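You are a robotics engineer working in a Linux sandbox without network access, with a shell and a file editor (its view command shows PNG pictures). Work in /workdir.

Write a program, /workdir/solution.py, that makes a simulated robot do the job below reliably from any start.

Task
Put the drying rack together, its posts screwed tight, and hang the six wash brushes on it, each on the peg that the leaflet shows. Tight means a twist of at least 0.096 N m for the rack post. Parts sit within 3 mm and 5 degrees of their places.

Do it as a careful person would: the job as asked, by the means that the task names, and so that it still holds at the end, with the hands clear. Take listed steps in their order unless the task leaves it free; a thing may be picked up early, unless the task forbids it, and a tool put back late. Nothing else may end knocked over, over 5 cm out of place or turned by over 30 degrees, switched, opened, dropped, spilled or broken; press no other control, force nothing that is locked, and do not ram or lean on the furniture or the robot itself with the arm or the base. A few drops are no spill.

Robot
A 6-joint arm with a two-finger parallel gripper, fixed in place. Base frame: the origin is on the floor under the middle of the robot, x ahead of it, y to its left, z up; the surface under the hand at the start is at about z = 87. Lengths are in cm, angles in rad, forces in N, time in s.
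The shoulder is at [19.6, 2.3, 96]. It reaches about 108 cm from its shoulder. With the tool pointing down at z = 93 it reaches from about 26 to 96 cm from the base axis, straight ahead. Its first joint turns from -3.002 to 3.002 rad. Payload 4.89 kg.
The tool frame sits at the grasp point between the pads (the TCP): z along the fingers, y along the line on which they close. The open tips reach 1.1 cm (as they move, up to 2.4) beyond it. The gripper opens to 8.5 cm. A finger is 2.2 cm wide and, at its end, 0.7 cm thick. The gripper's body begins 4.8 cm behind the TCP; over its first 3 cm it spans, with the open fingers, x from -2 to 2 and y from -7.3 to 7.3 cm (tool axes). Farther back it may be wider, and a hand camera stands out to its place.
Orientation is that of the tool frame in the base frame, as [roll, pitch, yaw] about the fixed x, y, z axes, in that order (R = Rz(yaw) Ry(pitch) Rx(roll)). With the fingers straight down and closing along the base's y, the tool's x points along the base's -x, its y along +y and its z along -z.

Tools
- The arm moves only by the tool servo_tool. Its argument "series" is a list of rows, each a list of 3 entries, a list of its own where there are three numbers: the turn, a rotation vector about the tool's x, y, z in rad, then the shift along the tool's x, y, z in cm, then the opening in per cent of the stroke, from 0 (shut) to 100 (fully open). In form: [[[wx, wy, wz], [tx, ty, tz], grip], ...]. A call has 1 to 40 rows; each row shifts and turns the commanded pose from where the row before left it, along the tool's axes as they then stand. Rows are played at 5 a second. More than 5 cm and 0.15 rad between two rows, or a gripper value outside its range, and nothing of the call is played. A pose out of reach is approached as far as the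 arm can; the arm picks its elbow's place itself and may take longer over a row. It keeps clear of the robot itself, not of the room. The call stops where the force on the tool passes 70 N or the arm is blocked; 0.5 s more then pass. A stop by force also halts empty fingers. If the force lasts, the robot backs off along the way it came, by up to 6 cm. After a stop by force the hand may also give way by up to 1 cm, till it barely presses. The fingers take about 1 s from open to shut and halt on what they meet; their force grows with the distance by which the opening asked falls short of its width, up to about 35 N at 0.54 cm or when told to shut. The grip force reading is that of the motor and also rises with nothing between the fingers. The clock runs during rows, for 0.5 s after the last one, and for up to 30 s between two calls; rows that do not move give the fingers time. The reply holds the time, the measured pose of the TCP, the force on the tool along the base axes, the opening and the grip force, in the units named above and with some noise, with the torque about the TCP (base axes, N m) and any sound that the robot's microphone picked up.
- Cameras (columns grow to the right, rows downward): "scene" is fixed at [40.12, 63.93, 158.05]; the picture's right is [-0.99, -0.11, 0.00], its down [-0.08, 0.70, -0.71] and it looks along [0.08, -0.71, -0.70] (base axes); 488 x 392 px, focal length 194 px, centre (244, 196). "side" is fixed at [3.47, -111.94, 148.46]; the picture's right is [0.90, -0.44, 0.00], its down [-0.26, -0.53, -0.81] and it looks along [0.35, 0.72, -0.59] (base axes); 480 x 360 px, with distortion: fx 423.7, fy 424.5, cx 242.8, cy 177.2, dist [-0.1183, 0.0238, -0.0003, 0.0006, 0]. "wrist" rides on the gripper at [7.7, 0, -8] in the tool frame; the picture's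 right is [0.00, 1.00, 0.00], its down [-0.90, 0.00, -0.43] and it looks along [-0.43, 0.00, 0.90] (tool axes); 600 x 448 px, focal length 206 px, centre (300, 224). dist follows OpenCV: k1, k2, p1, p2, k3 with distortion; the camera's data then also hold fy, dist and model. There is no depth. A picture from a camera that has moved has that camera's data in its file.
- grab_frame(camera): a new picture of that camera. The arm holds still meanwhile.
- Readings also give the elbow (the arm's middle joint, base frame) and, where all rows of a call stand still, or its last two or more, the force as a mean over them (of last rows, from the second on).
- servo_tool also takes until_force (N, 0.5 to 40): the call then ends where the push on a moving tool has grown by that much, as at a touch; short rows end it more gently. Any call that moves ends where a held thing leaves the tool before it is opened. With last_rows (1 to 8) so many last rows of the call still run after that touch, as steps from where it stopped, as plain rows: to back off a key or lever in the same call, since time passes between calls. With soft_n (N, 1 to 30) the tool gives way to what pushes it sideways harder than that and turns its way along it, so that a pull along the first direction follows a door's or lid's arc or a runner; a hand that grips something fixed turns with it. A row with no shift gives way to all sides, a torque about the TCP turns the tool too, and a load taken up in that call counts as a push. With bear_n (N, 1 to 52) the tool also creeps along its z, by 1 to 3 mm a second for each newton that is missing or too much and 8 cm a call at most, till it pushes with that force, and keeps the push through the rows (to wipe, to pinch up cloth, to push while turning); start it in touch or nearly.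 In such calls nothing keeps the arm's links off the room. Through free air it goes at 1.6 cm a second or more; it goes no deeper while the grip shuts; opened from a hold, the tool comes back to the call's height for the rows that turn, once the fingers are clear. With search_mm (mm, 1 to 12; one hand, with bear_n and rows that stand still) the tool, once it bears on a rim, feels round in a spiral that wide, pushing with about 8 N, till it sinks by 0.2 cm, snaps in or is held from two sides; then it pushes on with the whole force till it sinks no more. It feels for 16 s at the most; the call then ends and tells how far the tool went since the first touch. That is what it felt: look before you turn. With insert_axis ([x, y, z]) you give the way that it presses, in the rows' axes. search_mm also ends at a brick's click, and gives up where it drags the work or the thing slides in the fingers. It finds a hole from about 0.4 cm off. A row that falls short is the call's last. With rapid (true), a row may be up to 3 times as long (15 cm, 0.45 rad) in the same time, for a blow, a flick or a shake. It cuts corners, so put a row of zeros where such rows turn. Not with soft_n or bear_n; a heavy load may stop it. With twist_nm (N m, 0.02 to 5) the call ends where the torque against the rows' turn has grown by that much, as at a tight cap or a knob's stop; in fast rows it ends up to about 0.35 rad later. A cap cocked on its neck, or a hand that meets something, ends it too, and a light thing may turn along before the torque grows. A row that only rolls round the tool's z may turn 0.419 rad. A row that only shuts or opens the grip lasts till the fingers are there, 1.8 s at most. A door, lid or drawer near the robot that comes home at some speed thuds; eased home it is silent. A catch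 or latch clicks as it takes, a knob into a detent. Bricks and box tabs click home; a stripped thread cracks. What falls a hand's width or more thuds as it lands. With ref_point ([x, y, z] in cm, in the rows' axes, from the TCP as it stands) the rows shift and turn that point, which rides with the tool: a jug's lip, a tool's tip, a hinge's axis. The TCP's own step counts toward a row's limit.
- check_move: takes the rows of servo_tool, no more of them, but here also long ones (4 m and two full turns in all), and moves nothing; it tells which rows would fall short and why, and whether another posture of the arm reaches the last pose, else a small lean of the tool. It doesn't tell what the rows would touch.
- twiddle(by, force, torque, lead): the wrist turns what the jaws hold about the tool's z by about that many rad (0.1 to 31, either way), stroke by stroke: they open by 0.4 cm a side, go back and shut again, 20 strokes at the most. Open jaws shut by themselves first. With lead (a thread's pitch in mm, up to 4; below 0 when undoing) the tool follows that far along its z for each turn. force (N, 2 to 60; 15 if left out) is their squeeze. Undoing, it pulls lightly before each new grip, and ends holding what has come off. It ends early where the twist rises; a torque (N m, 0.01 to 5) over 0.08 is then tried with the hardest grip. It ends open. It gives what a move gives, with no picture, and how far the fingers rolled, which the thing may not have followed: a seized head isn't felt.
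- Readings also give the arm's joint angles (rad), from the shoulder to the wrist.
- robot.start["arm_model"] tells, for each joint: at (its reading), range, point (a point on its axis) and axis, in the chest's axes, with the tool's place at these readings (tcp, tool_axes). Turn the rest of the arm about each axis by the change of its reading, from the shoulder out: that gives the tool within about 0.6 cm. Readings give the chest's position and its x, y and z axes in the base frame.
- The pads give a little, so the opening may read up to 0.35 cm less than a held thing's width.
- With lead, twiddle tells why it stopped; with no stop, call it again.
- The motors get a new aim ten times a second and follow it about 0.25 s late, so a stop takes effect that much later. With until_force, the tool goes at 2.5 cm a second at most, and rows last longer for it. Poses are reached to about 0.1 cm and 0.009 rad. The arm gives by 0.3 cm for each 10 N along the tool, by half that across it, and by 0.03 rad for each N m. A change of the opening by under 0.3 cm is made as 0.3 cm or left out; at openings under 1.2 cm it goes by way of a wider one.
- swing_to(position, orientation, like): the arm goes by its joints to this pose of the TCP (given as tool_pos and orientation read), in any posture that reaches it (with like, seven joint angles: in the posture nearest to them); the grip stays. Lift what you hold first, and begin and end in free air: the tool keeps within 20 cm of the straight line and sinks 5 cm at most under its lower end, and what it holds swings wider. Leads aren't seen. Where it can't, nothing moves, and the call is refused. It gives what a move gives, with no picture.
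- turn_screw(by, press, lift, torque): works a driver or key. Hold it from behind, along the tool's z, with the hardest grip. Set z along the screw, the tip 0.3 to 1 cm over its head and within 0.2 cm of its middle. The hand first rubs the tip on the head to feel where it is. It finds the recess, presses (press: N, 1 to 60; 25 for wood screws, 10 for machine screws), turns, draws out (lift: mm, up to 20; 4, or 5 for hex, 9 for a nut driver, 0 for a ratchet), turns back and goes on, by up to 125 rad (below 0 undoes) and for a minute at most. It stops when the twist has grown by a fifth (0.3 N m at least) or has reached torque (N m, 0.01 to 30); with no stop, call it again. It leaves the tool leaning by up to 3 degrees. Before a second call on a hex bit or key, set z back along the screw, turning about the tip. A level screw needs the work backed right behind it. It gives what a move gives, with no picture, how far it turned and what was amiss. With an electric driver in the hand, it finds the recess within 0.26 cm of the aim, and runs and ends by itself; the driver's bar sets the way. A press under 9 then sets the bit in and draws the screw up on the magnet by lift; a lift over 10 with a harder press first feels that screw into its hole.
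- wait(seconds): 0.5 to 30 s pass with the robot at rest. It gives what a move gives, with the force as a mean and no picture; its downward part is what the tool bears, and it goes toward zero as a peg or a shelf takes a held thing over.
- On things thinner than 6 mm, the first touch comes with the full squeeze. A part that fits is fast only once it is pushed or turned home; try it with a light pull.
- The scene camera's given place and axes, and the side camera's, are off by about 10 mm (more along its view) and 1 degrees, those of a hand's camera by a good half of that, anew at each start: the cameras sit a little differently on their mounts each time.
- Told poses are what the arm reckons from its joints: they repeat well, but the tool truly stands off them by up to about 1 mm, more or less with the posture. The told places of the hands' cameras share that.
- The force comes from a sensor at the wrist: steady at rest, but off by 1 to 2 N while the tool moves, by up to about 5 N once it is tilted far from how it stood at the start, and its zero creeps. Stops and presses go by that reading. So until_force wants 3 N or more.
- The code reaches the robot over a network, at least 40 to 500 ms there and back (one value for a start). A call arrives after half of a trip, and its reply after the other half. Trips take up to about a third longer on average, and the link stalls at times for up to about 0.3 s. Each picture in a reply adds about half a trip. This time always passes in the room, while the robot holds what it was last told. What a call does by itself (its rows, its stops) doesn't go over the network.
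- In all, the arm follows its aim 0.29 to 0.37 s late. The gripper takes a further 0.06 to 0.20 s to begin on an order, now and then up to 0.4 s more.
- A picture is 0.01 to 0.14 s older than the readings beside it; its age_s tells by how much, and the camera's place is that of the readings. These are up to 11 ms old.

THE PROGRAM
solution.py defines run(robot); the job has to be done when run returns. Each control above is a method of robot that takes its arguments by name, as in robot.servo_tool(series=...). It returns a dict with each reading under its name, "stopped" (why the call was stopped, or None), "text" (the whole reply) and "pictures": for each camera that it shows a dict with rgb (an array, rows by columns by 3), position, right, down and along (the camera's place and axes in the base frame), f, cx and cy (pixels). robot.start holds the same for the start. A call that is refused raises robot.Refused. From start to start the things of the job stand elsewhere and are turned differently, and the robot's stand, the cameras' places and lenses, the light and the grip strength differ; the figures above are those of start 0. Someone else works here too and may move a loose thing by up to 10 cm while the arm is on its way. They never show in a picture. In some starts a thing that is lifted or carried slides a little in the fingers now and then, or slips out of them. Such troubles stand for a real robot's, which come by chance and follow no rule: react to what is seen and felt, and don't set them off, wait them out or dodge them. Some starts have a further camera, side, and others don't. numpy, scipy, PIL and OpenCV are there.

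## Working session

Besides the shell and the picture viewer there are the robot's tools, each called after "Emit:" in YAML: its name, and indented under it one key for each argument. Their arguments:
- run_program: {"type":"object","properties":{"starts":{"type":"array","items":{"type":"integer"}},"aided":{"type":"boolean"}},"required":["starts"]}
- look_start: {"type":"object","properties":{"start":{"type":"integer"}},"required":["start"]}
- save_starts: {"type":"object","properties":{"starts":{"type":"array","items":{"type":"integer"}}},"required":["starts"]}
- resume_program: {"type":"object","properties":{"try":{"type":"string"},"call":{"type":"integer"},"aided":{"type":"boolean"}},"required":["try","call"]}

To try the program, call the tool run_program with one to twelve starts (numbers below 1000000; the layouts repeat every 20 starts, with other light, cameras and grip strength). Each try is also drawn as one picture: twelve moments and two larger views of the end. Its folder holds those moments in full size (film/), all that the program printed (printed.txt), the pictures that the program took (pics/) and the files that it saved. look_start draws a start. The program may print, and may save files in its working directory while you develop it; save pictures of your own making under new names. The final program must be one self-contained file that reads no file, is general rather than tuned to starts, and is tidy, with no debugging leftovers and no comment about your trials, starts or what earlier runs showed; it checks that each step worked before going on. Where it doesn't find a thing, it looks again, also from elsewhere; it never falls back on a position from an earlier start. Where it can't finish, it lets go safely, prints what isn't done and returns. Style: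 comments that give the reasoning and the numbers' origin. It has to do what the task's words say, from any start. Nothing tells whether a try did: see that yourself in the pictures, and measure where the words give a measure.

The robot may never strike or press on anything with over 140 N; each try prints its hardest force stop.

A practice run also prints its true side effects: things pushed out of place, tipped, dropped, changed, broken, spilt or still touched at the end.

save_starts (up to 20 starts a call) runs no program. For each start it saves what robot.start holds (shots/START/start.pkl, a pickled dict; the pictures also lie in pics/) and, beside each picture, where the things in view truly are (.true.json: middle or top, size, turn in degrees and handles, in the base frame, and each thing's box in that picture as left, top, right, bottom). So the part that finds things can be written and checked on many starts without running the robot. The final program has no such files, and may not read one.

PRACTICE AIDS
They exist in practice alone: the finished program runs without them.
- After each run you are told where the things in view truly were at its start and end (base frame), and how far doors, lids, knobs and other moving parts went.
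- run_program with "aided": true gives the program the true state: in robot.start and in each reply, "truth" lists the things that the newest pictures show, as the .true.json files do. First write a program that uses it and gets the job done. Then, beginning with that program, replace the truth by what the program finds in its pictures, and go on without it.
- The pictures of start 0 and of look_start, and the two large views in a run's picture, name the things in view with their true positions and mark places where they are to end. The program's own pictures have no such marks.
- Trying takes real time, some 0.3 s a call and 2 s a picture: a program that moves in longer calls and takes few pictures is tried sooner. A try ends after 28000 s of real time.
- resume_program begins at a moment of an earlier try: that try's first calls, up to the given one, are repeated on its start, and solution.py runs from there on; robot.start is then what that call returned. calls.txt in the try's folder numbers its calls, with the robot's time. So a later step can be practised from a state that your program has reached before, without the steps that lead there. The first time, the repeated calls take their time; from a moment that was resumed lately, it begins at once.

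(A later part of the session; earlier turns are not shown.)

```bash
cd /workdir && cat src/d_parts.py src/c_search.py && cat tools/t61.py tools/log.py src/x_dev.py
```

```text
# ---------------------------------------------------------------------------------------------
# The parts. Sizes were measured in close pictures of them, in cm.
# ---------------------------------------------------------------------------------------------
WHITE = np.array([0.3, -0.15, 0.16])  # its tone, less that of the table


class Part:
    """What a kind of thing looks like, the boxes that it fills, and how it may be held.

    `paint` are points on its plain faces and `tint` is their tone less the table's. `rests` are
    the ways in which it lies on the table. `even` says that half a turn about z leaves it the
    same. `grain` is the step, in cm, of a search for it.
    """

    def __init__(self, name, edges, boxes, paint, tint, grips=(), rests=(np.eye(4),), even=False, grain=0.25):
        self.name, self.edges, self.boxes = name, Edges(edges), boxes
        self.paint, self.tint = np.array(paint, float), np.array(tint)
        self.grips, self.rests, self.even, self.grain = grips, rests, even, grain
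        self.middle = (np.min(boxes, axis=(0, 1)) + np.max(boxes, axis=(0, 1))) / 2

    def likeness(self, tones):
        """Shade changes brightness by a half, and glare takes a tone a good part of the way to white."""
        spread = np.r_[0.5, np.full(2, 0.07 + 0.25 * norm(self.tint[1:]))]
        tints = (self.tint, self.tint + 0.3 * (WHITE - self.tint))
        return np.exp(-0.5 * np.minimum(*((((tones - tint) / spread) ** 2).sum(-1) for tint in tints)))

    def astray(self, A, B):
        """How far the part at pose A is from filling its place at pose B."""
        return norm(apply(A, self.paint)[:, None] - apply(B, self.paint), axis=2).min(1).max()

    def blocks(self, T):
        return [block(low, high, T) for low, high in self.boxes]


class Grip:
    """The tool's pose T in a part's axes, with the widths that go with it.

    In `frame` the fingers close along y, lean about y and reach down to the point `low`. They
    come open by `opening` from `clear` cm away, and then are told the width `shut`.
    """

    def __init__(self, low, width, opening, lean=0.0, flip=0.0, shut=0.0, clear=5.0, frame=np.eye(4)):
        tips = shift(*low) @ shift(z=1.1 * abs(np.sin(lean)))
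        self.T = frame @ tips @ spin(Y, lean) @ spin(Z, flip) @ DOWN @ shift(z=-tip_reach(width))
        self.width, self.opening, self.shut, self.clear = width, opening, shut, clear


FLIPS = (0.0, np.pi)  # the camera to one side or the other
LEANS = (0.0, 0.35, -0.35)  # leaning gains 7 cm of reach
ROUND = np.radians([0, 30, -30, 60, -60, 90, -90, 120, -120, 150, -150, 180])

# Base: origin under its middle, x to the right as seen from the front, y toward the studs. It
# is wider than the gripper opens, so it is held by the wall between its recesses, as near to its
# middle as the fingers fit; once the dishes are in, their end walls are pinched with it.
BASE_TOP, STUD_TOP, RECESS_FLOOR = 2.0, 3.2, 1.3
STUDS = ((-7.6, 2.4), (7.6, 2.4))
RECESSES = ((-5.8, -1.7), (5.8, -1.7))
BASE = Part(
    "base",
    np.vstack([prism(oblong(24.4, 9.8, 0.62), 0.4, BASE_TOP, pitch=0.3)]  # it stands on feet
              + [outline(oblong(11.16, 4.14, 0, x, y)[::-1], BASE_TOP, side=0.8, pitch=0.3) for x, y in RECESSES]
              + [rod((x, y, BASE_TOP + 0.1), (x, y, STUD_TOP - 0.2), 0.22, pitch=0.1) for x, y in STUDS]),
    [((-12.2, -4.9, 0), (12.2, 4.9, BASE_TOP))] + [((x - 0.25, y - 0.25, BASE_TOP), (x + 0.25, y + 0.25, STUD_TOP)) for x, y in STUDS],
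    box(np.linspace(-11, 11, 23), (1.0, 1.6, 3.2, 4.2, -4.3), (BASE_TOP,)), (-0.6, -0.17, 0.21),
    [Grip((-0.97, 0, RECESS_FLOOR + 0.12), 0.44, 2.5, flip=flip, clear=4.0, frame=spin(Z, np.pi / 2)) for flip in FLIPS],
    grain=0.4)
FILLED_BASE_GRIPS = [Grip((-1.7, 0, RECESS_FLOOR + 0.5), 0.9, 2.8, lean, flip, clear=4.0, frame=spin(Z, np.pi / 2))
                     for lean in (0, 0.2, -0.2) for flip in FLIPS]

# Dish: origin under its middle, x along it. The tips stay above the recess's 0.7 cm deep wall.
DISH_TOP = 1.7
DISH = Part(
    "dish",
    np.vstack([outline(oblong(11.0, 4.0, 0.5), DISH_TOP, side=1.4), outline(oblong(10.9, 3.9, 0.5), 0.05, -1, side=1.4),
               outline(oblong(10.5, 3.5, 0.28)[::-1], DISH_TOP, side=1.4)]),
    [((-5.5, -2, 0), (5.5, 2, DISH_TOP))],
    box(np.linspace(-4.5, 4.5, 13), (-1, 0, 1), (1.0,)), (0.3, -0.16, 0.18),
    [Grip((x, 0, 0.9), 4.0, 5.4, lean, flip, shut=3.6) for x in (0, 2.5, -2.5) for lean in LEANS for flip in FLIPS],
    even=True, grain=0.2)

# Post: origin in the middle of its foot, z up to the brass pin. Standing, it is taken from above,
# as deep as its pin allows; lying, it is taken from the side, with the camera toward its foot.
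POST_SHOULDER, POST_TOP = 16.8, 18.8
POST = Part(
    "post",
    np.vstack([rod((0, 0, 1.5), (0, 0, POST_SHOULDER - 0.2), 0.99),
               outline(circle(0, 0, 0.95), POST_SHOULDER, side=3, pitch=0.15),
               outline(circle(0, 0, 1.0), 1.3, 0, side=3, pitch=0.07),  # where the wood meets the brass foot
               outline(circle(0, 0, 0.92), 0, -1, side=3, pitch=0.15),
               rod((0, 0, POST_SHOULDER + 0.2), (0, 0, POST_TOP - 0.4), 0.38, pitch=0.1),
               outline(circle(0, 0, 0.26), POST_TOP, side=1, pitch=0.1)]),
    [((-0.95, -0.95, 0), (0.95, 0.95, POST_SHOULDER)), ((-0.38, -0.38, POST_SHOULDER), (0.38, 0.38, POST_TOP))],
    box((0,), (0,), np.linspace(1, 16, 31)), (-0.2, 0.07, -0.15),
    [Grip((0, 0, POST_SHOULDER - 4.2), 2.0, 3.6, flip=flip, clear=7.2) for flip in ROUND]
    + [Grip((x, 0, -0.8), 2.0, 3.4, lean, np.pi, frame=spin(Y, -np.pi / 2)) for x in (12, 9, 15) for lean in (0.35, 0.6, 0.1)],
    [shift(z=1.0) @ spin(Y, np.pi / 2)])

# Holder: a slab with two pins, on which the posts stand at first.
HOLDER_TOP = 1.2
HOLDER = Part(
    "holder", prism(oblong(12.0, 5.6), 0, HOLDER_TOP),
    [((-6, -2.8, 0), (6, 2.8, HOLDER_TOP)), ((-3.5, -0.3, 0), (3.5, 0.3, 2.3))],
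    box(np.linspace(-5.3, 5.3, 11), (-2, 2), (HOLDER_TOP,)), (-0.85, 0.155, -0.1), even=True, grain=0.3)

# Rail: origin under the middle of the bar, x along it, the pegs pointing to -y. A finger fits
# between two pegs.
RAIL_TOP, RAIL_HALF, PEG_HEIGHT, PEG_LENGTH = 1.6, 1.2, 0.8, 3.1
PEGS = [(k - 2.5) * 3.8 for k in range(6)]
PEG = np.vstack([rod((0, 0, 0.3), (0, 0, 2.5), 0.19), rod((0, 0, 2.75), (0, 0, 3.07), 0.29, 0.12, pitch=0.1),
                 outline(circle(0, 0, 0.29), 2.73, side=0.5, pitch=0.12)])
RAIL = Part(
    "rail",
    np.vstack([prism(oblong(23.0, 2 * RAIL_HALF), 0.02, RAIL_TOP)]
              + [outline(circle(x, 0, 0.46), RAIL_TOP, pitch=0.1) for x, _ in STUDS]
              + [moved(shift(x, -RAIL_HALF, PEG_HEIGHT) @ spin(X, np.pi / 2), PEG) for x in PEGS]),
    [((-11.5, -RAIL_HALF, 0), (11.5, RAIL_HALF, RAIL_TOP))]
    + [((x - 0.2, -RAIL_HALF - PEG_LENGTH, 0.6), (x + 0.2, -RAIL_HALF, 1.0)) for x in PEGS],
    box(np.linspace(-6, 6, 13), (-0.6, 0, 0.6), (RAIL_TOP,)), (0.14, 0.01, -0.06),
    [Grip((x, 0, 0.28), 2.4, 4.0, lean, flip) for x in (0, 3.8, -3.8) for lean in (0, 0.25, -0.25) for flip in FLIPS])

# Brush: origin in the middle of its eye, x from the bristles to the eye, z through the flat side.
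# At first the brushes lie across the two bars of a rest.
BRUSH_HALF, EYE_RADIUS, ON_REST = 0.33, 0.51, 1.55
REST_BARS = [((x - 0.5, -2.2, -ON_REST), (x + 0.5, 2.2, -0.35)) for x in (-1.15, -9.65)]


def brush(colour, width, length, tint):
    end, half = 0.94 - length, width / 2
    root, ferrule = end + 2.78, end + 4.62
    flank = np.array([(ferrule, half - 0.03), (ferrule + 0.55, half - 0.03), (ferrule + 2.05, 0.63),
                      (-4.5, 0.685), (-2.05, 0.59), (-0.52, 0.72)])
    handle = np.vstack([flank * (1, -1), arc(0, 0, 0.87, -2.2, 2.2)[1:-1], flank[::-1]])
    bristles = [(root, half - 0.04), (end, half - 0.06), (end, 0.06 - half), (root, 0.04 - half)]
    edges = [prism(handle, -BRUSH_HALF, BRUSH_HALF, closed=False, pitch=0.15),
             prism(circle(0, 0, EYE_RADIUS)[::-1], -BRUSH_HALF, BRUSH_HALF, pitch=0.08),
             outline(bristles, 0.1, closed=False)]
    edges += [outline([(x, -half), (x, half)], 0.31, closed=False) for x in (root, ferrule)]
    boxes = [((ferrule + 1.3, -0.7, -BRUSH_HALF), (0.9, 0.7, BRUSH_HALF)),
             ((end, -half, -BRUSH_HALF), (ferrule + 1.3, half, BRUSH_HALF))]
    # The handle's belly is gripped with a lean: hanging it, the hand then points a little down,
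    # which keeps the wrist off its straight, singular posture. On the table the tips go less deep.
    grips = [Grip((x, 0, low), 1.37, 2.7, lean) for x in (-4.5, -3.0) for low in (-0.88, -0.2) for lean in (0.35, 0.5, 0.2, 0.65)]
    grips += [Grip((x, 0, -0.2), 1.37, 2.7, lean, flip) for x in (-4.5, -2.2) for lean in (0, -0.35, 0.35) for flip in FLIPS]
    return Part(colour + " brush", np.vstack(edges), boxes, box(np.linspace(ferrule + 0.5, -1, 20), (-0.25, 0.25), (0,)),
                tint, grips, [shift(z=BRUSH_HALF)])


# In the order in which the leaflet shows them on the pegs, from left to right: widest first.
BRUSHES = [brush("red", 3.4, 15.1, (-0.75, 1.05, 0.02)), brush("yellow", 3.0, 14.7, (-0.42, 0.04, -1.4)),
           brush("green", 2.6, 14.3, (-0.6, -0.78, -0.26)), brush("blue", 2.2, 13.9, (-0.58, -0.67, 0.78)),
           brush("white", 1.8, 13.5, (0.3, -0.14, 0.14)), brush("black", 1.4, 13.1, (-1.15, -0.11, 0.16))]

# Seats in the base's axes.
DISH_SEATS = [shift(x, y, RECESS_FLOOR) for x, y in RECESSES]
POST_SEATS = [shift(x, y, BASE_TOP) for x, y in STUDS]
RAIL_SEAT = shift(0, STUDS[0][1], BASE_TOP + POST_SHOULDER)
# Seats in the rail's axes: eye up, flat side to the front, and half way along the peg, as in the
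# leaflet. The brushes' weight tips the rail, which swings them back a little: hence the 0.05 cm.
BRUSH_SEATS = [pose((x, -RAIL_HALF - PEG_LENGTH / 2 - 0.05, PEG_HEIGHT), np.c_[Z, -X, -Y]) for x in PEGS]
EYE_PLAY = 0.3  # cm by which a brush's eye hangs below the middle of its peg


def edge_field(rgb):
    """For each pixel how sure an edge is (0 to 1) and, as an angle doubled, which way it faces."""
    smooth = cv2.GaussianBlur(rgb, (0, 0), 0.7)
    light = cv2.GaussianBlur(rgb.mean(2), (0, 0), 2.5) + 25.0
    change = (cv2.Sobel(smooth, -1, 1, 0) + 1j * cv2.Sobel(smooth, -1, 0, 1)) / 8
    grey = change.mean(2, keepdims=True)
    doubled = ((grey + 2.0 * (change - grey)) ** 2).mean(2) / light ** 2
    return doubled / (np.abs(doubled) + 0.035 ** 2)


def peaks(score, size):
    """The indices of the highest local maxima, best first."""
    found = np.argwhere((score == maximum_filter(score, size, mode="wrap")) & (score > -0.15))
    return found[np.argsort(-score[tuple(found.T)])[:40]]


def grid(centre, half, pitch, z):
    ticks = np.arange(-half, half, pitch)
    x, y = np.meshgrid(centre[0] + ticks, centre[1] + ticks)
    return np.dstack([x, y, np.full_like(x, z)])


def search_lying(part, lying, views, centre, half):
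    """Likely poses of a part that rests as `lying` has it, but anywhere and turned any way.

    The views are redrawn as a plan at the height of the part's upper edges, and the part's
    drawing, edges and paint, is slid and turned over that plan.
    """
    pitch = part.grain
    table = moved(lying, part.edges.table)
    place, way, radius = table[:, :3], table[:, 3:6], table[:, 12]
    place = place + radius[:, None] * unit(np.cross(way, Z))
    upper = (np.abs(way[:, 2]) < 0.5) & ((radius != 0) | (table[:, 8] > 0.5))
    place, way = place[upper], way[upper]
    middle = np.r_[(place.min(0) + place.max(0))[:2] / 2, 0]
    paint = apply(lying, part.paint) - middle
    place = place - middle

    places = grid(centre, half, pitch, place[:, 2].mean())
    plan, cover = np.zeros(places.shape, np.float32), np.zeros(places.shape[:2], np.float32)
    for view in views:
        rgb = view.colours(places)
        shown = cv2.erode(view.shows(places).astype(np.uint8), np.ones((5, 5), np.uint8))
        field = edge_field(rgb)
        plan += shown[..., None] * np.dstack([field.real, field.imag, part.likeness(tone(rgb) - view.wood) - 1])
        cover += shown
    plan /= np.maximum(cover, 1)[..., None]

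    reach = int(norm(place[:, :2], axis=1).max() / pitch) + 2
    plan = cv2.copyMakeBorder(plan, reach, reach, reach, reach, cv2.BORDER_CONSTANT)
    span = np.pi if part.even else 2 * np.pi
    yaws = np.linspace(0, span, int(span * reach / 2.5), endpoint=False)
    scores = np.zeros((len(yaws), *cover.shape), np.float32)
    for k, yaw in enumerate(yaws):
        drawing = np.zeros((2 * reach + 1, 2 * reach + 1, 3), np.float32)
        facing = -np.exp(2j * (np.arctan2(way[:, 1], way[:, 0]) + yaw)) / len(place)
        for points, layer, value in ((place, 0, facing.real), (place, 1, facing.imag), (paint, 2, 0.5 / len(paint))):
            cell = np.rint(apply(spin(Z, yaw), points) / pitch).astype(int) + reach
            np.add.at(drawing, (cell[:, 1], cell[:, 0], layer), value)
        scores[k] = cv2.matchTemplate(plan, drawing, cv2.TM_CCORR)
    return [level(*places[row, column, :2], 0, yaws[k]) @ pose(-middle) @ lying
            for k, row, column in peaks(scores, (9, 15, 15))]


def search_standing(radius, low, high, views, centre, half):
    """Likely places of an upright rod: where both its flanks lie on edges in all the views."""
    places = grid(centre, half, 0.25, 0.0)
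    total, cover = np.zeros(places.shape[:2]), np.zeros(places.shape[:2])
    for view in views:
        field = edge_field(view.rgb)
        field = np.dstack([field.real, field.imag, view.free()]).astype(np.float32)
        flank = radius * unit(np.cross(places - view.camera[:3, 3], Z))
        for side in (-1, 1):
            ends = [view.pixels(places + side * flank + z * Z) for z in (low, high)]
            run = (ends[1] - ends[0]) @ (1, 1j)
            facing = -np.conj(run / np.maximum(np.abs(run), 20)) ** 2
            for z in np.linspace(low, high, 8):
                seen = view.colours(places + side * flank + z * Z, field)
                total += seen[..., 2] * ((seen[..., 0] + 1j * seen[..., 1]) * facing).real
                cover += seen[..., 2]
    score = total / np.maximum(cover, 0.7 * 16 * len(views))
    return [places[row, column, :2] for row, column in peaks(score, 9)]
from log import *
import time
job=open_log('024_start301'); restore(job,50); V=[view_of(job,n) for n in (47,48,49,50)]; b=job.brushes[3]
T0=level(30.8,-30.2,88.9,np.radians(-4))
best=None
for roll in (0,.8,1.57,2.36):
  for pitch in (0,-.2):
    T=T0@spin(Y,pitch)@spin(X,roll)@pose(-b.part.middle); t=time.time()
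    f=job.measure(b,T,V,(.6,.8,.2,.05)); f=job.measure(b,f.T,V[2:],(.2,.2,.1,.02))
    print(roll,pitch,'s%.2f l%.2f n%d'%(f.score,f.likeness,f.count),apply(f.T,b.part.middle).round(2),Rotation.from_matrix(f.T[:3,:3]).as_euler('xyz').round(2),'%.1fs'%(time.time()-t))
    if best is None or f.merit>best.merit: best=f
tile([show(job,v,[(b,best.T)],k=5) for v in V[2:]+[view_of(job,n) for n in (51,52)]],'/workdir/my/s.png',1500)
from dev import *
L=load('a_geom','b_arm','c_vision','c_search','d_parts','e_room','f_bench','g_job'); globals().update(L)
class Fake:
    def __init__(s,start): s.start=start
def open_log(run,start=None):
    import re
    run=glob.glob('/workdir/runs/%s*'%run)[0]
    G=pickle.load(open(run+'/log.pkl','rb'))
    n=int(re.search(r'start(\d+)',run).group(1))%20
    job=Job(Fake(pickle.load(open('/workdir/shots/%d/start.pkl'%n,'rb'))))
    job.lens=Lens(G[0]['told']); job.G=G
    if int(run.split('/')[-1][:3])<=18:
        D=shift(z=-.05)
        for g in G:
            g['desk']=D@g['desk']; st=[]
            for k,(T,lost,seat) in enumerate(g['state']):
                if T is not None and seat is None and k!=g['held']: T=D@T
                if seat is not None: seat=shift(z=-.05 if k>=6 else .05)@seat
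                st.append((T,lost,seat))
            g['state']=st
    return job
def view_of(job,n):
    g=job.G[n]
    v=View(dict(rgb=cv2.imdecode(g['jpg'],1),f=g['f'],cx=g['centre'][0]+.5,cy=g['centre'][1]+.5),g['hand'],g['width'],job.lens); v.n=n; v.truth=g['truth']
    return v
def restore(job,n):
    g=job.G[n]
    job.lens.mount=g['mount']; job.lens.doubt_px=g['doubt_px']; job.desk=g['desk']; job.fixtures=list(g['fixtures'])
    for t,(T,lost,seat) in zip(job.things,g['state']): t.T,t.lost,t.seat=T,lost,seat
    job.held=job.things[g['held']] if g['held'] is not None else None; job.hold=g['hold']
    if g['grip']:
        job.grip=Grip((0,0,0),1,1); vars(job.grip).update(g['grip'])
    job.arm.T=g['hand'].copy(); job.arm.aim=g['hand'].copy(); job.arm.width=g['width']
    return view_of(job,n)
def show(job,v,things,**k):
    return draw(L,v.behind([]),[],**k) if not things else _show(job,v,things,**k)
def _show(job,view,things,k=3,pad=20,label=None,gamma=1,crop=True):
    im=cv2.resize(np.clip(255*(view.rgb[:,:,::-1]/255)**gamma,0,255).astype(np.uint8),None,fx=k,fy=k,interpolation=cv2.INTER_CUBIC); allp=[]
    for th in things:
        th,T=th if isinstance(th,tuple) else (th,th.T)
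        v=view.behind(job.blocks(th,*[o for o in job.things if o.lost]))
        t=Trace(th.part.edges,T,v,3)
        if not t.count: continue
        o,s=t.nearest(0.7); allp.append(t.uv)
        for p,oo,ss in zip(t.uv,o,s):
            cv2.circle(im,tuple(np.rint(((p+0.5)*k-0.5)*8).astype(int)),7,(0,255,0) if abs(oo)<0.6 and ss>0.3 else (255,0,255),-1,cv2.LINE_AA,3)
    if crop and allp:
        p=np.vstack(allp); a=np.maximum(p.min(0)-pad,0).astype(int)*k; b=(p.max(0)+pad).astype(int)*k
        im=im[a[1]:b[1],a[0]:b[0]].copy()
    cv2.putText(im,label or 'v%d'%view.n,(5,18),0,.55,(0,255,255),2)
    return im


import pickle, time as _time
np.set_printoptions(precision=3, suppress=True, linewidth=220)
LOG = []; NOTES = []
def _dev():
    global run
    calls = [0]
    class Spy:
        def __init__(self, robot):
            self._r = robot; self.start = robot.start; self.Refused = robot.Refused
        def __getattr__(self, name):
            f = getattr(self._r, name)
            def g(**k):
                r = f(**k); calls[0] += 1
                if r.get('truth') is not None: Spy.truth = r['truth']
                if name == 'grab_frame': Spy.raw = np.asarray(r['pictures']['wrist']['rgb']).astype(np.uint8)
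                if name != 'grab_frame':
                    odd = [(a, str(b)[:120]) for a, b in r.items() if not a.startswith('stopped') and a not in ('text','pictures','truth','time','tool_pos','orientation','contact_force','ft_torque','grip_width','finger_force','joint angles','elbow','chest position','chest axes',"joints allow a turn about the tool's z of") and 'mean' not in a]
                    print('    #%d %s t%.0f' % (calls[0], name[:5], r['time']), len(k.get('series', [])), {a: b for a, b in k.items() if a not in ('series', 'insert_axis')} or '', r['tool_pos'], 'F', r['contact_force'], 'w', r['grip_width'], (r.get('stopped') or '')[:70], odd or '')
                return r
            return g
    Spy.truth = None
    snap, measure, attempt, offset = Bench.snap, Bench.measure, Job.attempt, Job.offset
    def snap2(self):
        v = snap(self); v.n = len(LOG); v.truth = Spy.truth
        LOG.append(dict(call=calls[0], jpg=cv2.imencode('.png', Spy.raw)[1], f=v.f, centre=v.centre, hand=v.hand, width=v.width, truth=Spy.truth, mount=self.lens.mount, told=self.lens.told,
                        state=[(t.T, t.lost, t.seat) for t in self.things], desk=self.desk, fixtures=list(self.fixtures), held=self.things.index(self.held) if self.held else None, hold=self.hold,
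                        grip=vars(self.grip) if self.grip else None, doubt_px=self.lens.doubt_px))
        print('    #%d view %d' % (calls[0], v.n))
        return v
    def measure2(self, thing, T, views, doubt, pivot=None):
        f = measure(self, thing, T, views, doubt, pivot)
        if not quiet[0]:
            print('      fit %s v%s s%.2f l%.2f n%d' % (thing.part.name, [v.n for v in views], f.support, f.likeness, f.count), 'step', step_between(T, f.T), 'mid', apply(f.T, thing.part.middle))
        return f
    quiet = [0]
    def hush(name):
        old = getattr(Bench, name)
        def new(self, *a, **k):
            quiet[0] += 1; t0 = _time.process_time()
            try: r = old(self, *a, **k)
            finally: quiet[0] -= 1
            rs = r if isinstance(r, list) else [r]
            print('      %s %s cpu %.1f' % (name, a[0].part.name if name == 'spot' else '', _time.process_time() - t0), *['[%s s%.2f l%.2f n%d]' % (f.T[:3, 3].round(1), f.support, f.likeness, f.count) for f in rs[:3] if f.T is not None])
            return r
        setattr(Bench, name, new)
    hush('spot'); hush('sight_base')
    def attempt2(self, name, *step):
        print('==', name, '#%d' % calls[0], 'cpu %.0f' % _time.process_time())
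        def spy(*a):
            try: step[0](*a)
            except Trouble as t: NOTES.append('#%d %s: %s' % (calls[0], name, t)); raise
        r = attempt(self, name, spy, *step[1:])
        if name.startswith('find') and self.lens: print('   mount', step_between(self.lens.told, self.lens.mount), 'desk', self.desk[:3, 3], np.degrees(heading(self.desk)))
        return r
    def offset2(self, host, seat):
        o = offset(self, host, seat); print('      offset', o); return o
    Bench.snap, Bench.measure, Job.attempt, Job.offset = snap2, measure2, attempt2, offset2
    plain = run
    def run(robot):
        try: plain(Spy(robot))
        finally:
            pickle.dump(LOG, open('log.pkl', 'wb')); print(' ' * 1900); print('\n'.join(NOTES)); print('cpu %.0f' % _time.process_time())
_dev()
```

View /workdir/my/s.png

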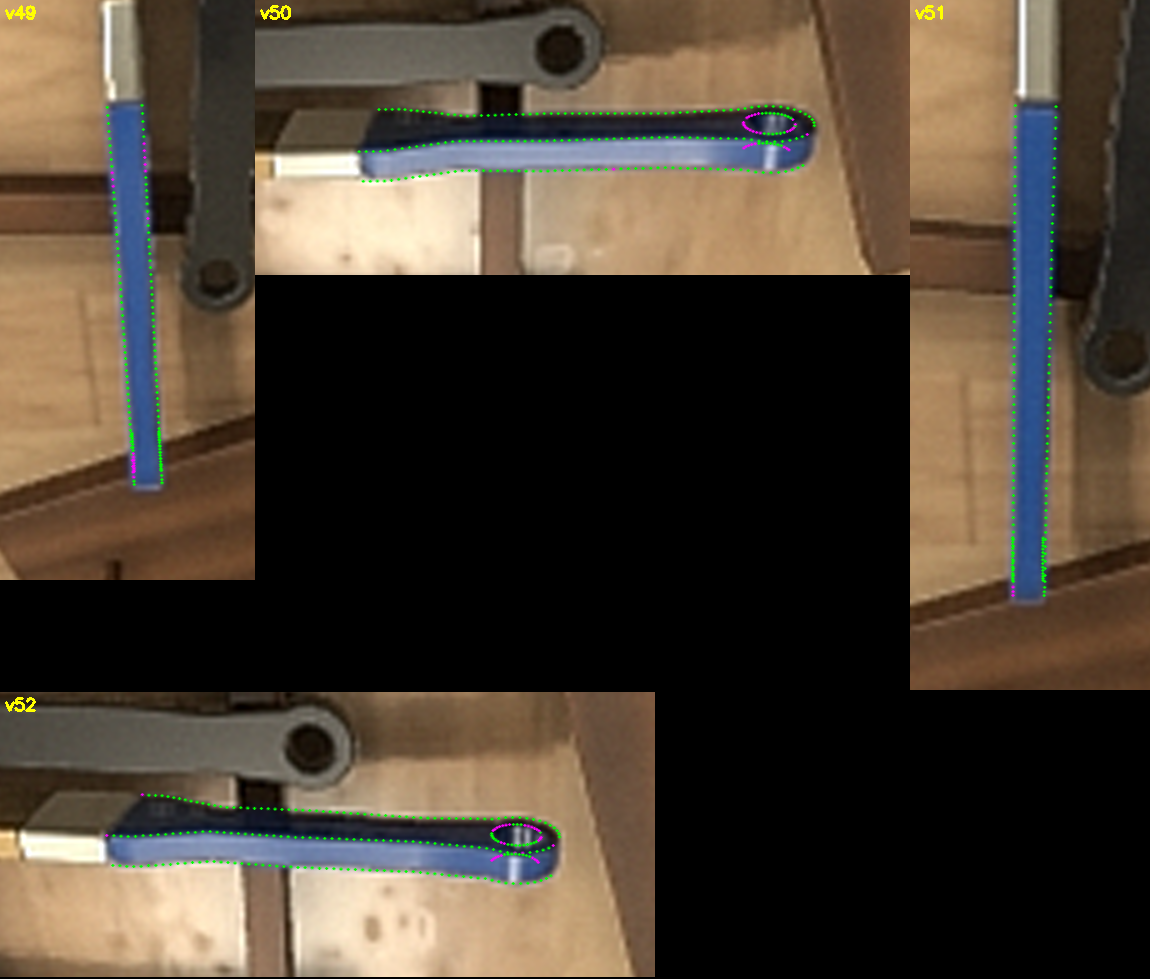

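```bash
cd /workdir && sed -n 95,392p src/c_vision.py
```

```text
    def colours(self, points, image=None):
        uv = self.pixels(points)
        return self.sample(uv, image) if uv.ndim == 3 else self.sample(uv[None], image)[0]


class Lens:
    """The wrist camera's place on the hand: as told at first, then as calibrated."""

    def __init__(self, mount):
        self.told = self.mount = mount
        self.doubt_px = 22  # 1 cm at the fingers' distance, until the camera is calibrated


def told_camera(picture):
    axes = np.array([picture["right"], picture["down"], picture["along"]], float).T
    return pose(picture["position"], Rotation.from_matrix(axes).as_matrix())


def box(xs, ys, zs):
    return np.array(list(itertools.product(xs, ys, zs)), float)


def tip_reach(width):
    """How far the finger tips stand beyond the TCP: they swing on 5.7 cm links."""
    return -3.25 + np.sqrt(5.65 ** 2 - min(max(width / 2 - 0.6, -0.6), 3.7) ** 2)


def gripper_blocks(width):
    """Convex blocks, in the tool's axes, that cover what the camera sees of the gripper."""
    half, tip = width / 2, tip_reach(width)
    blocks = [np.vstack([box((-1.9, 1.9), (-1.7, 1.7), (-5.2,)), box((-2.0, 2.6), (-3.2, 3.2), (-6.3,)),
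                         box((-2.0, 3.7), (-3.7, 3.7), (-9.0,))])]
    for side in (1, -1):
        flip = np.array([1, side, 1])
        pad = box((-1.1, 1.1), (half, half + 0.75), (tip - 3.8, tip))
        back = np.vstack([box((-0.8, 0.8), (half + 0.5, half + 1.25), (tip - 0.8,)),
                          box((-1.3, 1.3), (half + 0.3, half + 2.2), (tip - 3.8,))])
        knuckle = box((-1.5, 1.5), (half + 0.1, half + 3.0), (tip - 5.2, tip - 3.7))
        links = np.vstack([box((-1.9, 1.9), (half + 0.1, half + 3.0), (tip - 4.9,)),
                           box((-1.9, 1.9), (0.6, 7.0), (-8.5,))])
        blocks += [block * flip for block in (pad, back, knuckle, links)]
    return blocks


class Edges:
    """Points along a part's edges, in its own axes.

    Each has its place, the edge's direction, and the outward normals of the two faces that meet
    there. The second normal is as long as its face is wide. A point with a radius lies on the
    axis of a round piece and stands for that piece's outline, whichever way it is seen.
    """

    def __init__(self, *tables):
        self.table = np.vstack(tables)
        self.place, self.way, self.top, self.side = (self.table[:, i:i + 3] for i in (0, 3, 6, 9))
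        self.radius = self.table[:, 12]

    def where(self, keep):
        return Edges(self.table[keep])


def outline(corners, z, up=1, side=0.0, closed=True, pitch=0.2):
    """Edge points of a counter-clockwise outline on a face at height z that looks up or down."""
    corners = np.asarray(corners, float)
    if closed:
        corners = np.vstack([corners, corners[:1]])
    run = np.r_[0, np.cumsum(norm(np.diff(corners, axis=0), axis=1))]
    count = max(int(round(run[-1] / pitch)), 1)
    at = (np.arange(count) + 0.5) * run[-1] / count
    piece = np.searchsorted(run, at) - 1
    way = unit(corners[piece + 1] - corners[piece])
    table = np.zeros((count, 13))
    table[:, :2] = corners[piece] + way * (at - run[piece])[:, None]
    table[:, 2], table[:, 3:5], table[:, 8] = z, way, up
    table[:, 9], table[:, 10] = way[:, 1] * side, -way[:, 0] * side
    return table


def prism(corners, low, high, **options):
    return np.vstack([outline(corners, high, 1, high - low, **options),
                      outline(corners, low, -1, high - low, **options)])


def rod(start, end, radius, end_radius=None, pitch=0.2):
    start, end = np.asarray(start, float), np.asarray(end, float)
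    count = max(int(round(norm(end - start) / pitch)), 1)
    at = (np.arange(count) + 0.5) / count
    table = np.zeros((count, 13))
    table[:, :3] = start + at[:, None] * (end - start)
    table[:, 3:6] = unit(end - start)
    table[:, 12] = radius + at * ((radius if end_radius is None else end_radius) - radius)
    other = table.copy()
    other[:, 12] *= -1
    return np.vstack([table, other])


def moved(T, table):
    out = table.copy()
    out[:, :3] = apply(T, table[:, :3])
    for i in (3, 6, 9):
        out[:, i:i + 3] = table[:, i:i + 3] @ T[:3, :3].T
    return out


def arc(x, y, radius, start=0.0, end=2 * np.pi, count=24):
    angles = np.linspace(start, end, count + 1)
    return np.c_[x + radius * np.cos(angles), y + radius * np.sin(angles)]


def circle(x, y, radius):
    return arc(x, y, radius)[:-1]


def oblong(length, width, radius=0.0, x=0.0, y=0.0):
    return np.vstack([arc(x + i * (length / 2 - radius), y + j * (width / 2 - radius), radius,
                          k * np.pi / 2, (k + 1) * np.pi / 2, 6 if radius else 0)
                      for k, (i, j) in enumerate(((1, 1), (-1, 1), (-1, -1), (1, -1)))])


PROFILE_STEP = 0.5  # pixels between samples across an edge


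class Trace:
    """A part's visible edges as one view would show them, and the contrast found across them."""

    def __init__(self, edges, T, view, reach):
        eye = apply(inv(T), view.camera[:3, 3])
        sight = eye - edges.place
        distance = norm(sight, axis=1)
        across = np.cross(edges.way, unit(sight))
        slant = norm(across, axis=1)
        ratio = np.clip(edges.radius / np.maximum(distance * slant, 1e-6), -1, 1)
        toward = np.cross(unit(across), edges.way)
        points = edges.place + edges.radius[:, None] * (
            unit(across) * np.sqrt(1 - ratio ** 2)[:, None] + toward * ratio[:, None])
        top_seen = (sight * edges.top).sum(1) > 0.1 * distance
        side_px = view.f * (sight * edges.side).sum(1) / distance ** 2
        # Two edges under 2 px apart blur into one, which lies on neither of them.
        crease = np.where(top_seen, (side_px < 0.4) | (side_px > 2.0), side_px > 2.0)
        seen = np.where(edges.radius != 0, slant > 0.25, crease & (slant > 0.1))
        self.seen = seen & view.shows(apply(T, points))
        self.count = int(self.seen.sum())
        if not self.count:
            return
        points, way = points[self.seen], edges.way[self.seen]
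        self.uv = view.pixels(apply(T, points))
        along = unit(view.pixels(apply(T, points + 0.01 * way)) - self.uv)
        self.normal = np.c_[along[:, 1], -along[:, 0]]

        # Pixels across the edge for each step of the part, and for each step of the camera.
        to_camera = inv(view.camera) @ T
        q = apply(to_camera, points)
        slope = view.f / q[:, 2:] * np.c_[self.normal, -(self.normal * q[:, :2]).sum(1) / q[:, 2]]
        self.by_camera = -np.c_[slope, np.cross(q, slope)]
        slope = slope @ to_camera[:3, :3]
        self.by_part = np.c_[slope, np.cross(points, slope)]

        self.half = int(np.ceil(reach / PROFILE_STEP)) + 2
        offsets = np.arange(-self.half, self.half + 1) * PROFILE_STEP
        line = self.uv[:, None] + offsets[None, :, None] * self.normal[:, None]
        colour = sum(view.sample(line + k * along[:, None]) for k in (-1, 0, 1)) / 3
        change = gaussian_filter1d(colour, 1.2, axis=1, order=1, mode="nearest") / PROFILE_STEP
        # Shadows change brightness alone, so a change of hue counts for more.
        grey = change.mean(2, keepdims=True)
        self.slope = norm(grey + 2.0 * (change - grey), axis=2) / np.sqrt(3)
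        light = gaussian_filter1d(colour.mean(2), 5.0, axis=1, mode="nearest")
        contrast = self.slope / (light + 25.0)
        usable = view.sample(line, view.free()) > 0
        self.strength = usable * contrast ** 2 / (contrast ** 2 + 0.03 ** 2)
        self.peak = np.zeros_like(usable)
        self.peak[:, 1:-1] = ((self.slope[:, 1:-1] >= self.slope[:, :-2])
                              & (self.slope[:, 1:-1] > self.slope[:, 2:]))

    def nearest(self, spread):
        """For each point the offset in pixels of the likeliest edge, and that edge's strength."""
        offsets = np.arange(-self.half, self.half + 1) * PROFILE_STEP
        merit = self.peak * self.strength * np.sqrt(self.slope) * np.exp(-0.5 * (offsets / spread) ** 2)
        best = np.clip(merit.argmax(1), 1, len(offsets) - 2)
        rows = np.arange(self.count)
        before, at, after = (self.slope[rows, best + k] for k in (-1, 0, 1))
        fine = np.clip(0.5 * (before - after) / np.minimum(before - 2 * at + after, -1e-6), -1, 1)
        return offsets[best] + fine * PROFILE_STEP, self.strength[rows, best] * self.peak[rows, best]

    def merit(self, steps, blur):
        """How much edge the points would lie on after each of these steps of the part."""
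        ridge = maximum_filter1d(self.peak * self.strength, 1 + 2 * int(blur / PROFILE_STEP / 2), axis=1)
        ridge = gaussian_filter1d(ridge, max(blur / PROFILE_STEP / 2, 1.0), axis=1)
        index = np.rint(steps @ self.by_part.T / PROFILE_STEP).astype(int) + self.half
        return ridge[np.arange(self.count), np.clip(index, 0, 2 * self.half)].sum(1)


def traces(pairs, T, reach):
    found = (Trace(edges, T, view, reach) for edges, view in pairs)
    return [trace for trace in found if trace.count]


def weights(offset, strength, spread):
    return strength / (1 + (offset / (0.5 * spread)) ** 2) ** 2


class Fit:
    """A part's pose, the share of its edges that is found there, and how many points were in view and found."""

    def __init__(self, T, support=0.0, count=0, hits=0.0):
        self.T, self.support, self.count, self.hits = T, support, count, hits
        self.sureness = np.zeros((6, 6))  # the inverse covariance of a step from T
        self.likeness = 1.0  # how well the colour agrees

    @property
    def score(self):
        return self.support * min(self.count / 60, 1)

    @property
    def good(self):
        """A thing is still there if its edges are: they score 0.5 to 0.9, and grain, shadows or
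        other things under 0.45."""
        return self.score > 0.47

    @property
    def merit(self):
        """In a search the colour counts as well."""
        return self.score * min(self.likeness / 0.55, 1)


def fit(pairs, T, doubt):
    """Fit a part to pairs of edges and a view. `doubt` is how far off T may be, in each of its six freedoms."""
    doubt = np.asarray(doubt, float)
    start, random = T, np.random.default_rng(0)
    # A random search, narrowing round its best tries, gets past the neighbouring edges that
    # would trap a descent.
    for scale in (1.0, 0.3):
        probe = traces(pairs, T, 1.0)
        if not probe:
            return Fit(start)
        swing = np.percentile(np.concatenate([norm(t.by_part * doubt, axis=1) for t in probe]), 80) * scale
        if swing < 0.5:
            break
        found, steps = traces(pairs, T, min(2 * swing + 2, 60)), np.zeros((1, 6))
        for width in (1.0, 0.4, 0.2, 0.1):
            tries = np.repeat(steps, 1200 // len(steps), axis=0)
            steps = np.vstack([steps, tries + random.uniform(-1, 1, tries.shape) * doubt * scale * width])
            steps = np.clip(steps, -1.2 * doubt * scale, 1.2 * doubt * scale)
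            merit = sum(t.merit(steps, 0.25 * swing * width) for t in found)
            steps = steps[np.argsort(1.5 * ((steps / np.maximum(doubt, 1e-6)) ** 2).sum(1) - merit)[:40]]
        T = T @ nudge(steps[0])
    for spread in (1.5, 1.0, 1.0, 0.7, 0.7):
        stiff = np.diag(1 / np.maximum(doubt, 1e-5) ** 2)
        normal, right = stiff.copy(), -stiff @ step_between(start, T)
        for trace in traces(pairs, T, 3.0):
            offset, strength = trace.nearest(spread)
            w = weights(offset, strength, spread) / 0.5 ** 2
            normal += trace.by_part.T @ (trace.by_part * w[:, None])
            right += trace.by_part.T @ (w * offset)
        T = T @ nudge(np.linalg.solve(normal, right))
    found = rate(pairs, T)
    found.sureness = normal - stiff
    return found


def rate(pairs, T):
    """A long part that has moved along itself still matches its long edges. So the share of all
    edges that are found is averaged with that of the edges across the worst direction."""
    found = traces(pairs, T, 3.0)
    if not found:
        return Fit(T)
    offset, strength = (np.concatenate(column) for column in zip(*(trace.nearest(0.7) for trace in found)))
    hit = strength * np.exp(-0.5 * (offset / 0.6) ** 2)
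    across, few = unit(np.vstack([trace.by_part[:, :3] for trace in found])), 4 * np.eye(3)
    worst = eigh(across.T * hit @ across + few * hit.mean(), across.T @ across + few)[0][0]
    return Fit(T, (hit.mean() + worst) / 2, len(hit), hit.sum())


def calibrate(lens, T, sightings, height_doubt=10.0):
    """Find the camera's true place on the hand from sightings, pairs of a view and a fit, of a
    thing that lies level near T. With the right mount they all tell of the same pose.

    Returns that pose and the number of sightings that agree with it.
    """
    # The arm's own errors, 0.04 cm and 0.002 rad, bound what one view can tell.
    floor = np.diag(np.repeat([0.04, 0.002], 3) ** 2)
    seen = [(view.hand, inv(view.camera) @ found.T, np.linalg.cholesky(inv(inv(found.sureness + 1e-3 * np.eye(6)) + floor)).T)
            for view, found in sightings]

    def placed(p):
        return shift(*p[6:9]) @ T @ spin(Z, p[9])

    def misfit(p):
        mount = lens.mount @ nudge(p[:6])
        told = np.r_[step_between(lens.told, mount) / np.repeat([0.8, 0.012], 3), p[8] / height_doubt]
        return np.concatenate([told] + [root @ step_between(sighted, inv(hand @ mount) @ placed(p))
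                                        for hand, sighted, root in seen])

    p = least_squares(misfit, np.zeros(10), x_scale="jac").x
    p = least_squares(misfit, p, x_scale="jac", loss="cauchy", f_scale=2.0).x
    agreeing = int((norm(misfit(p)[7:].reshape(-1, 6), axis=1) < 6).sum())
    lens.mount = lens.mount @ nudge(p[:6])
    return placed(p), agreeing
```

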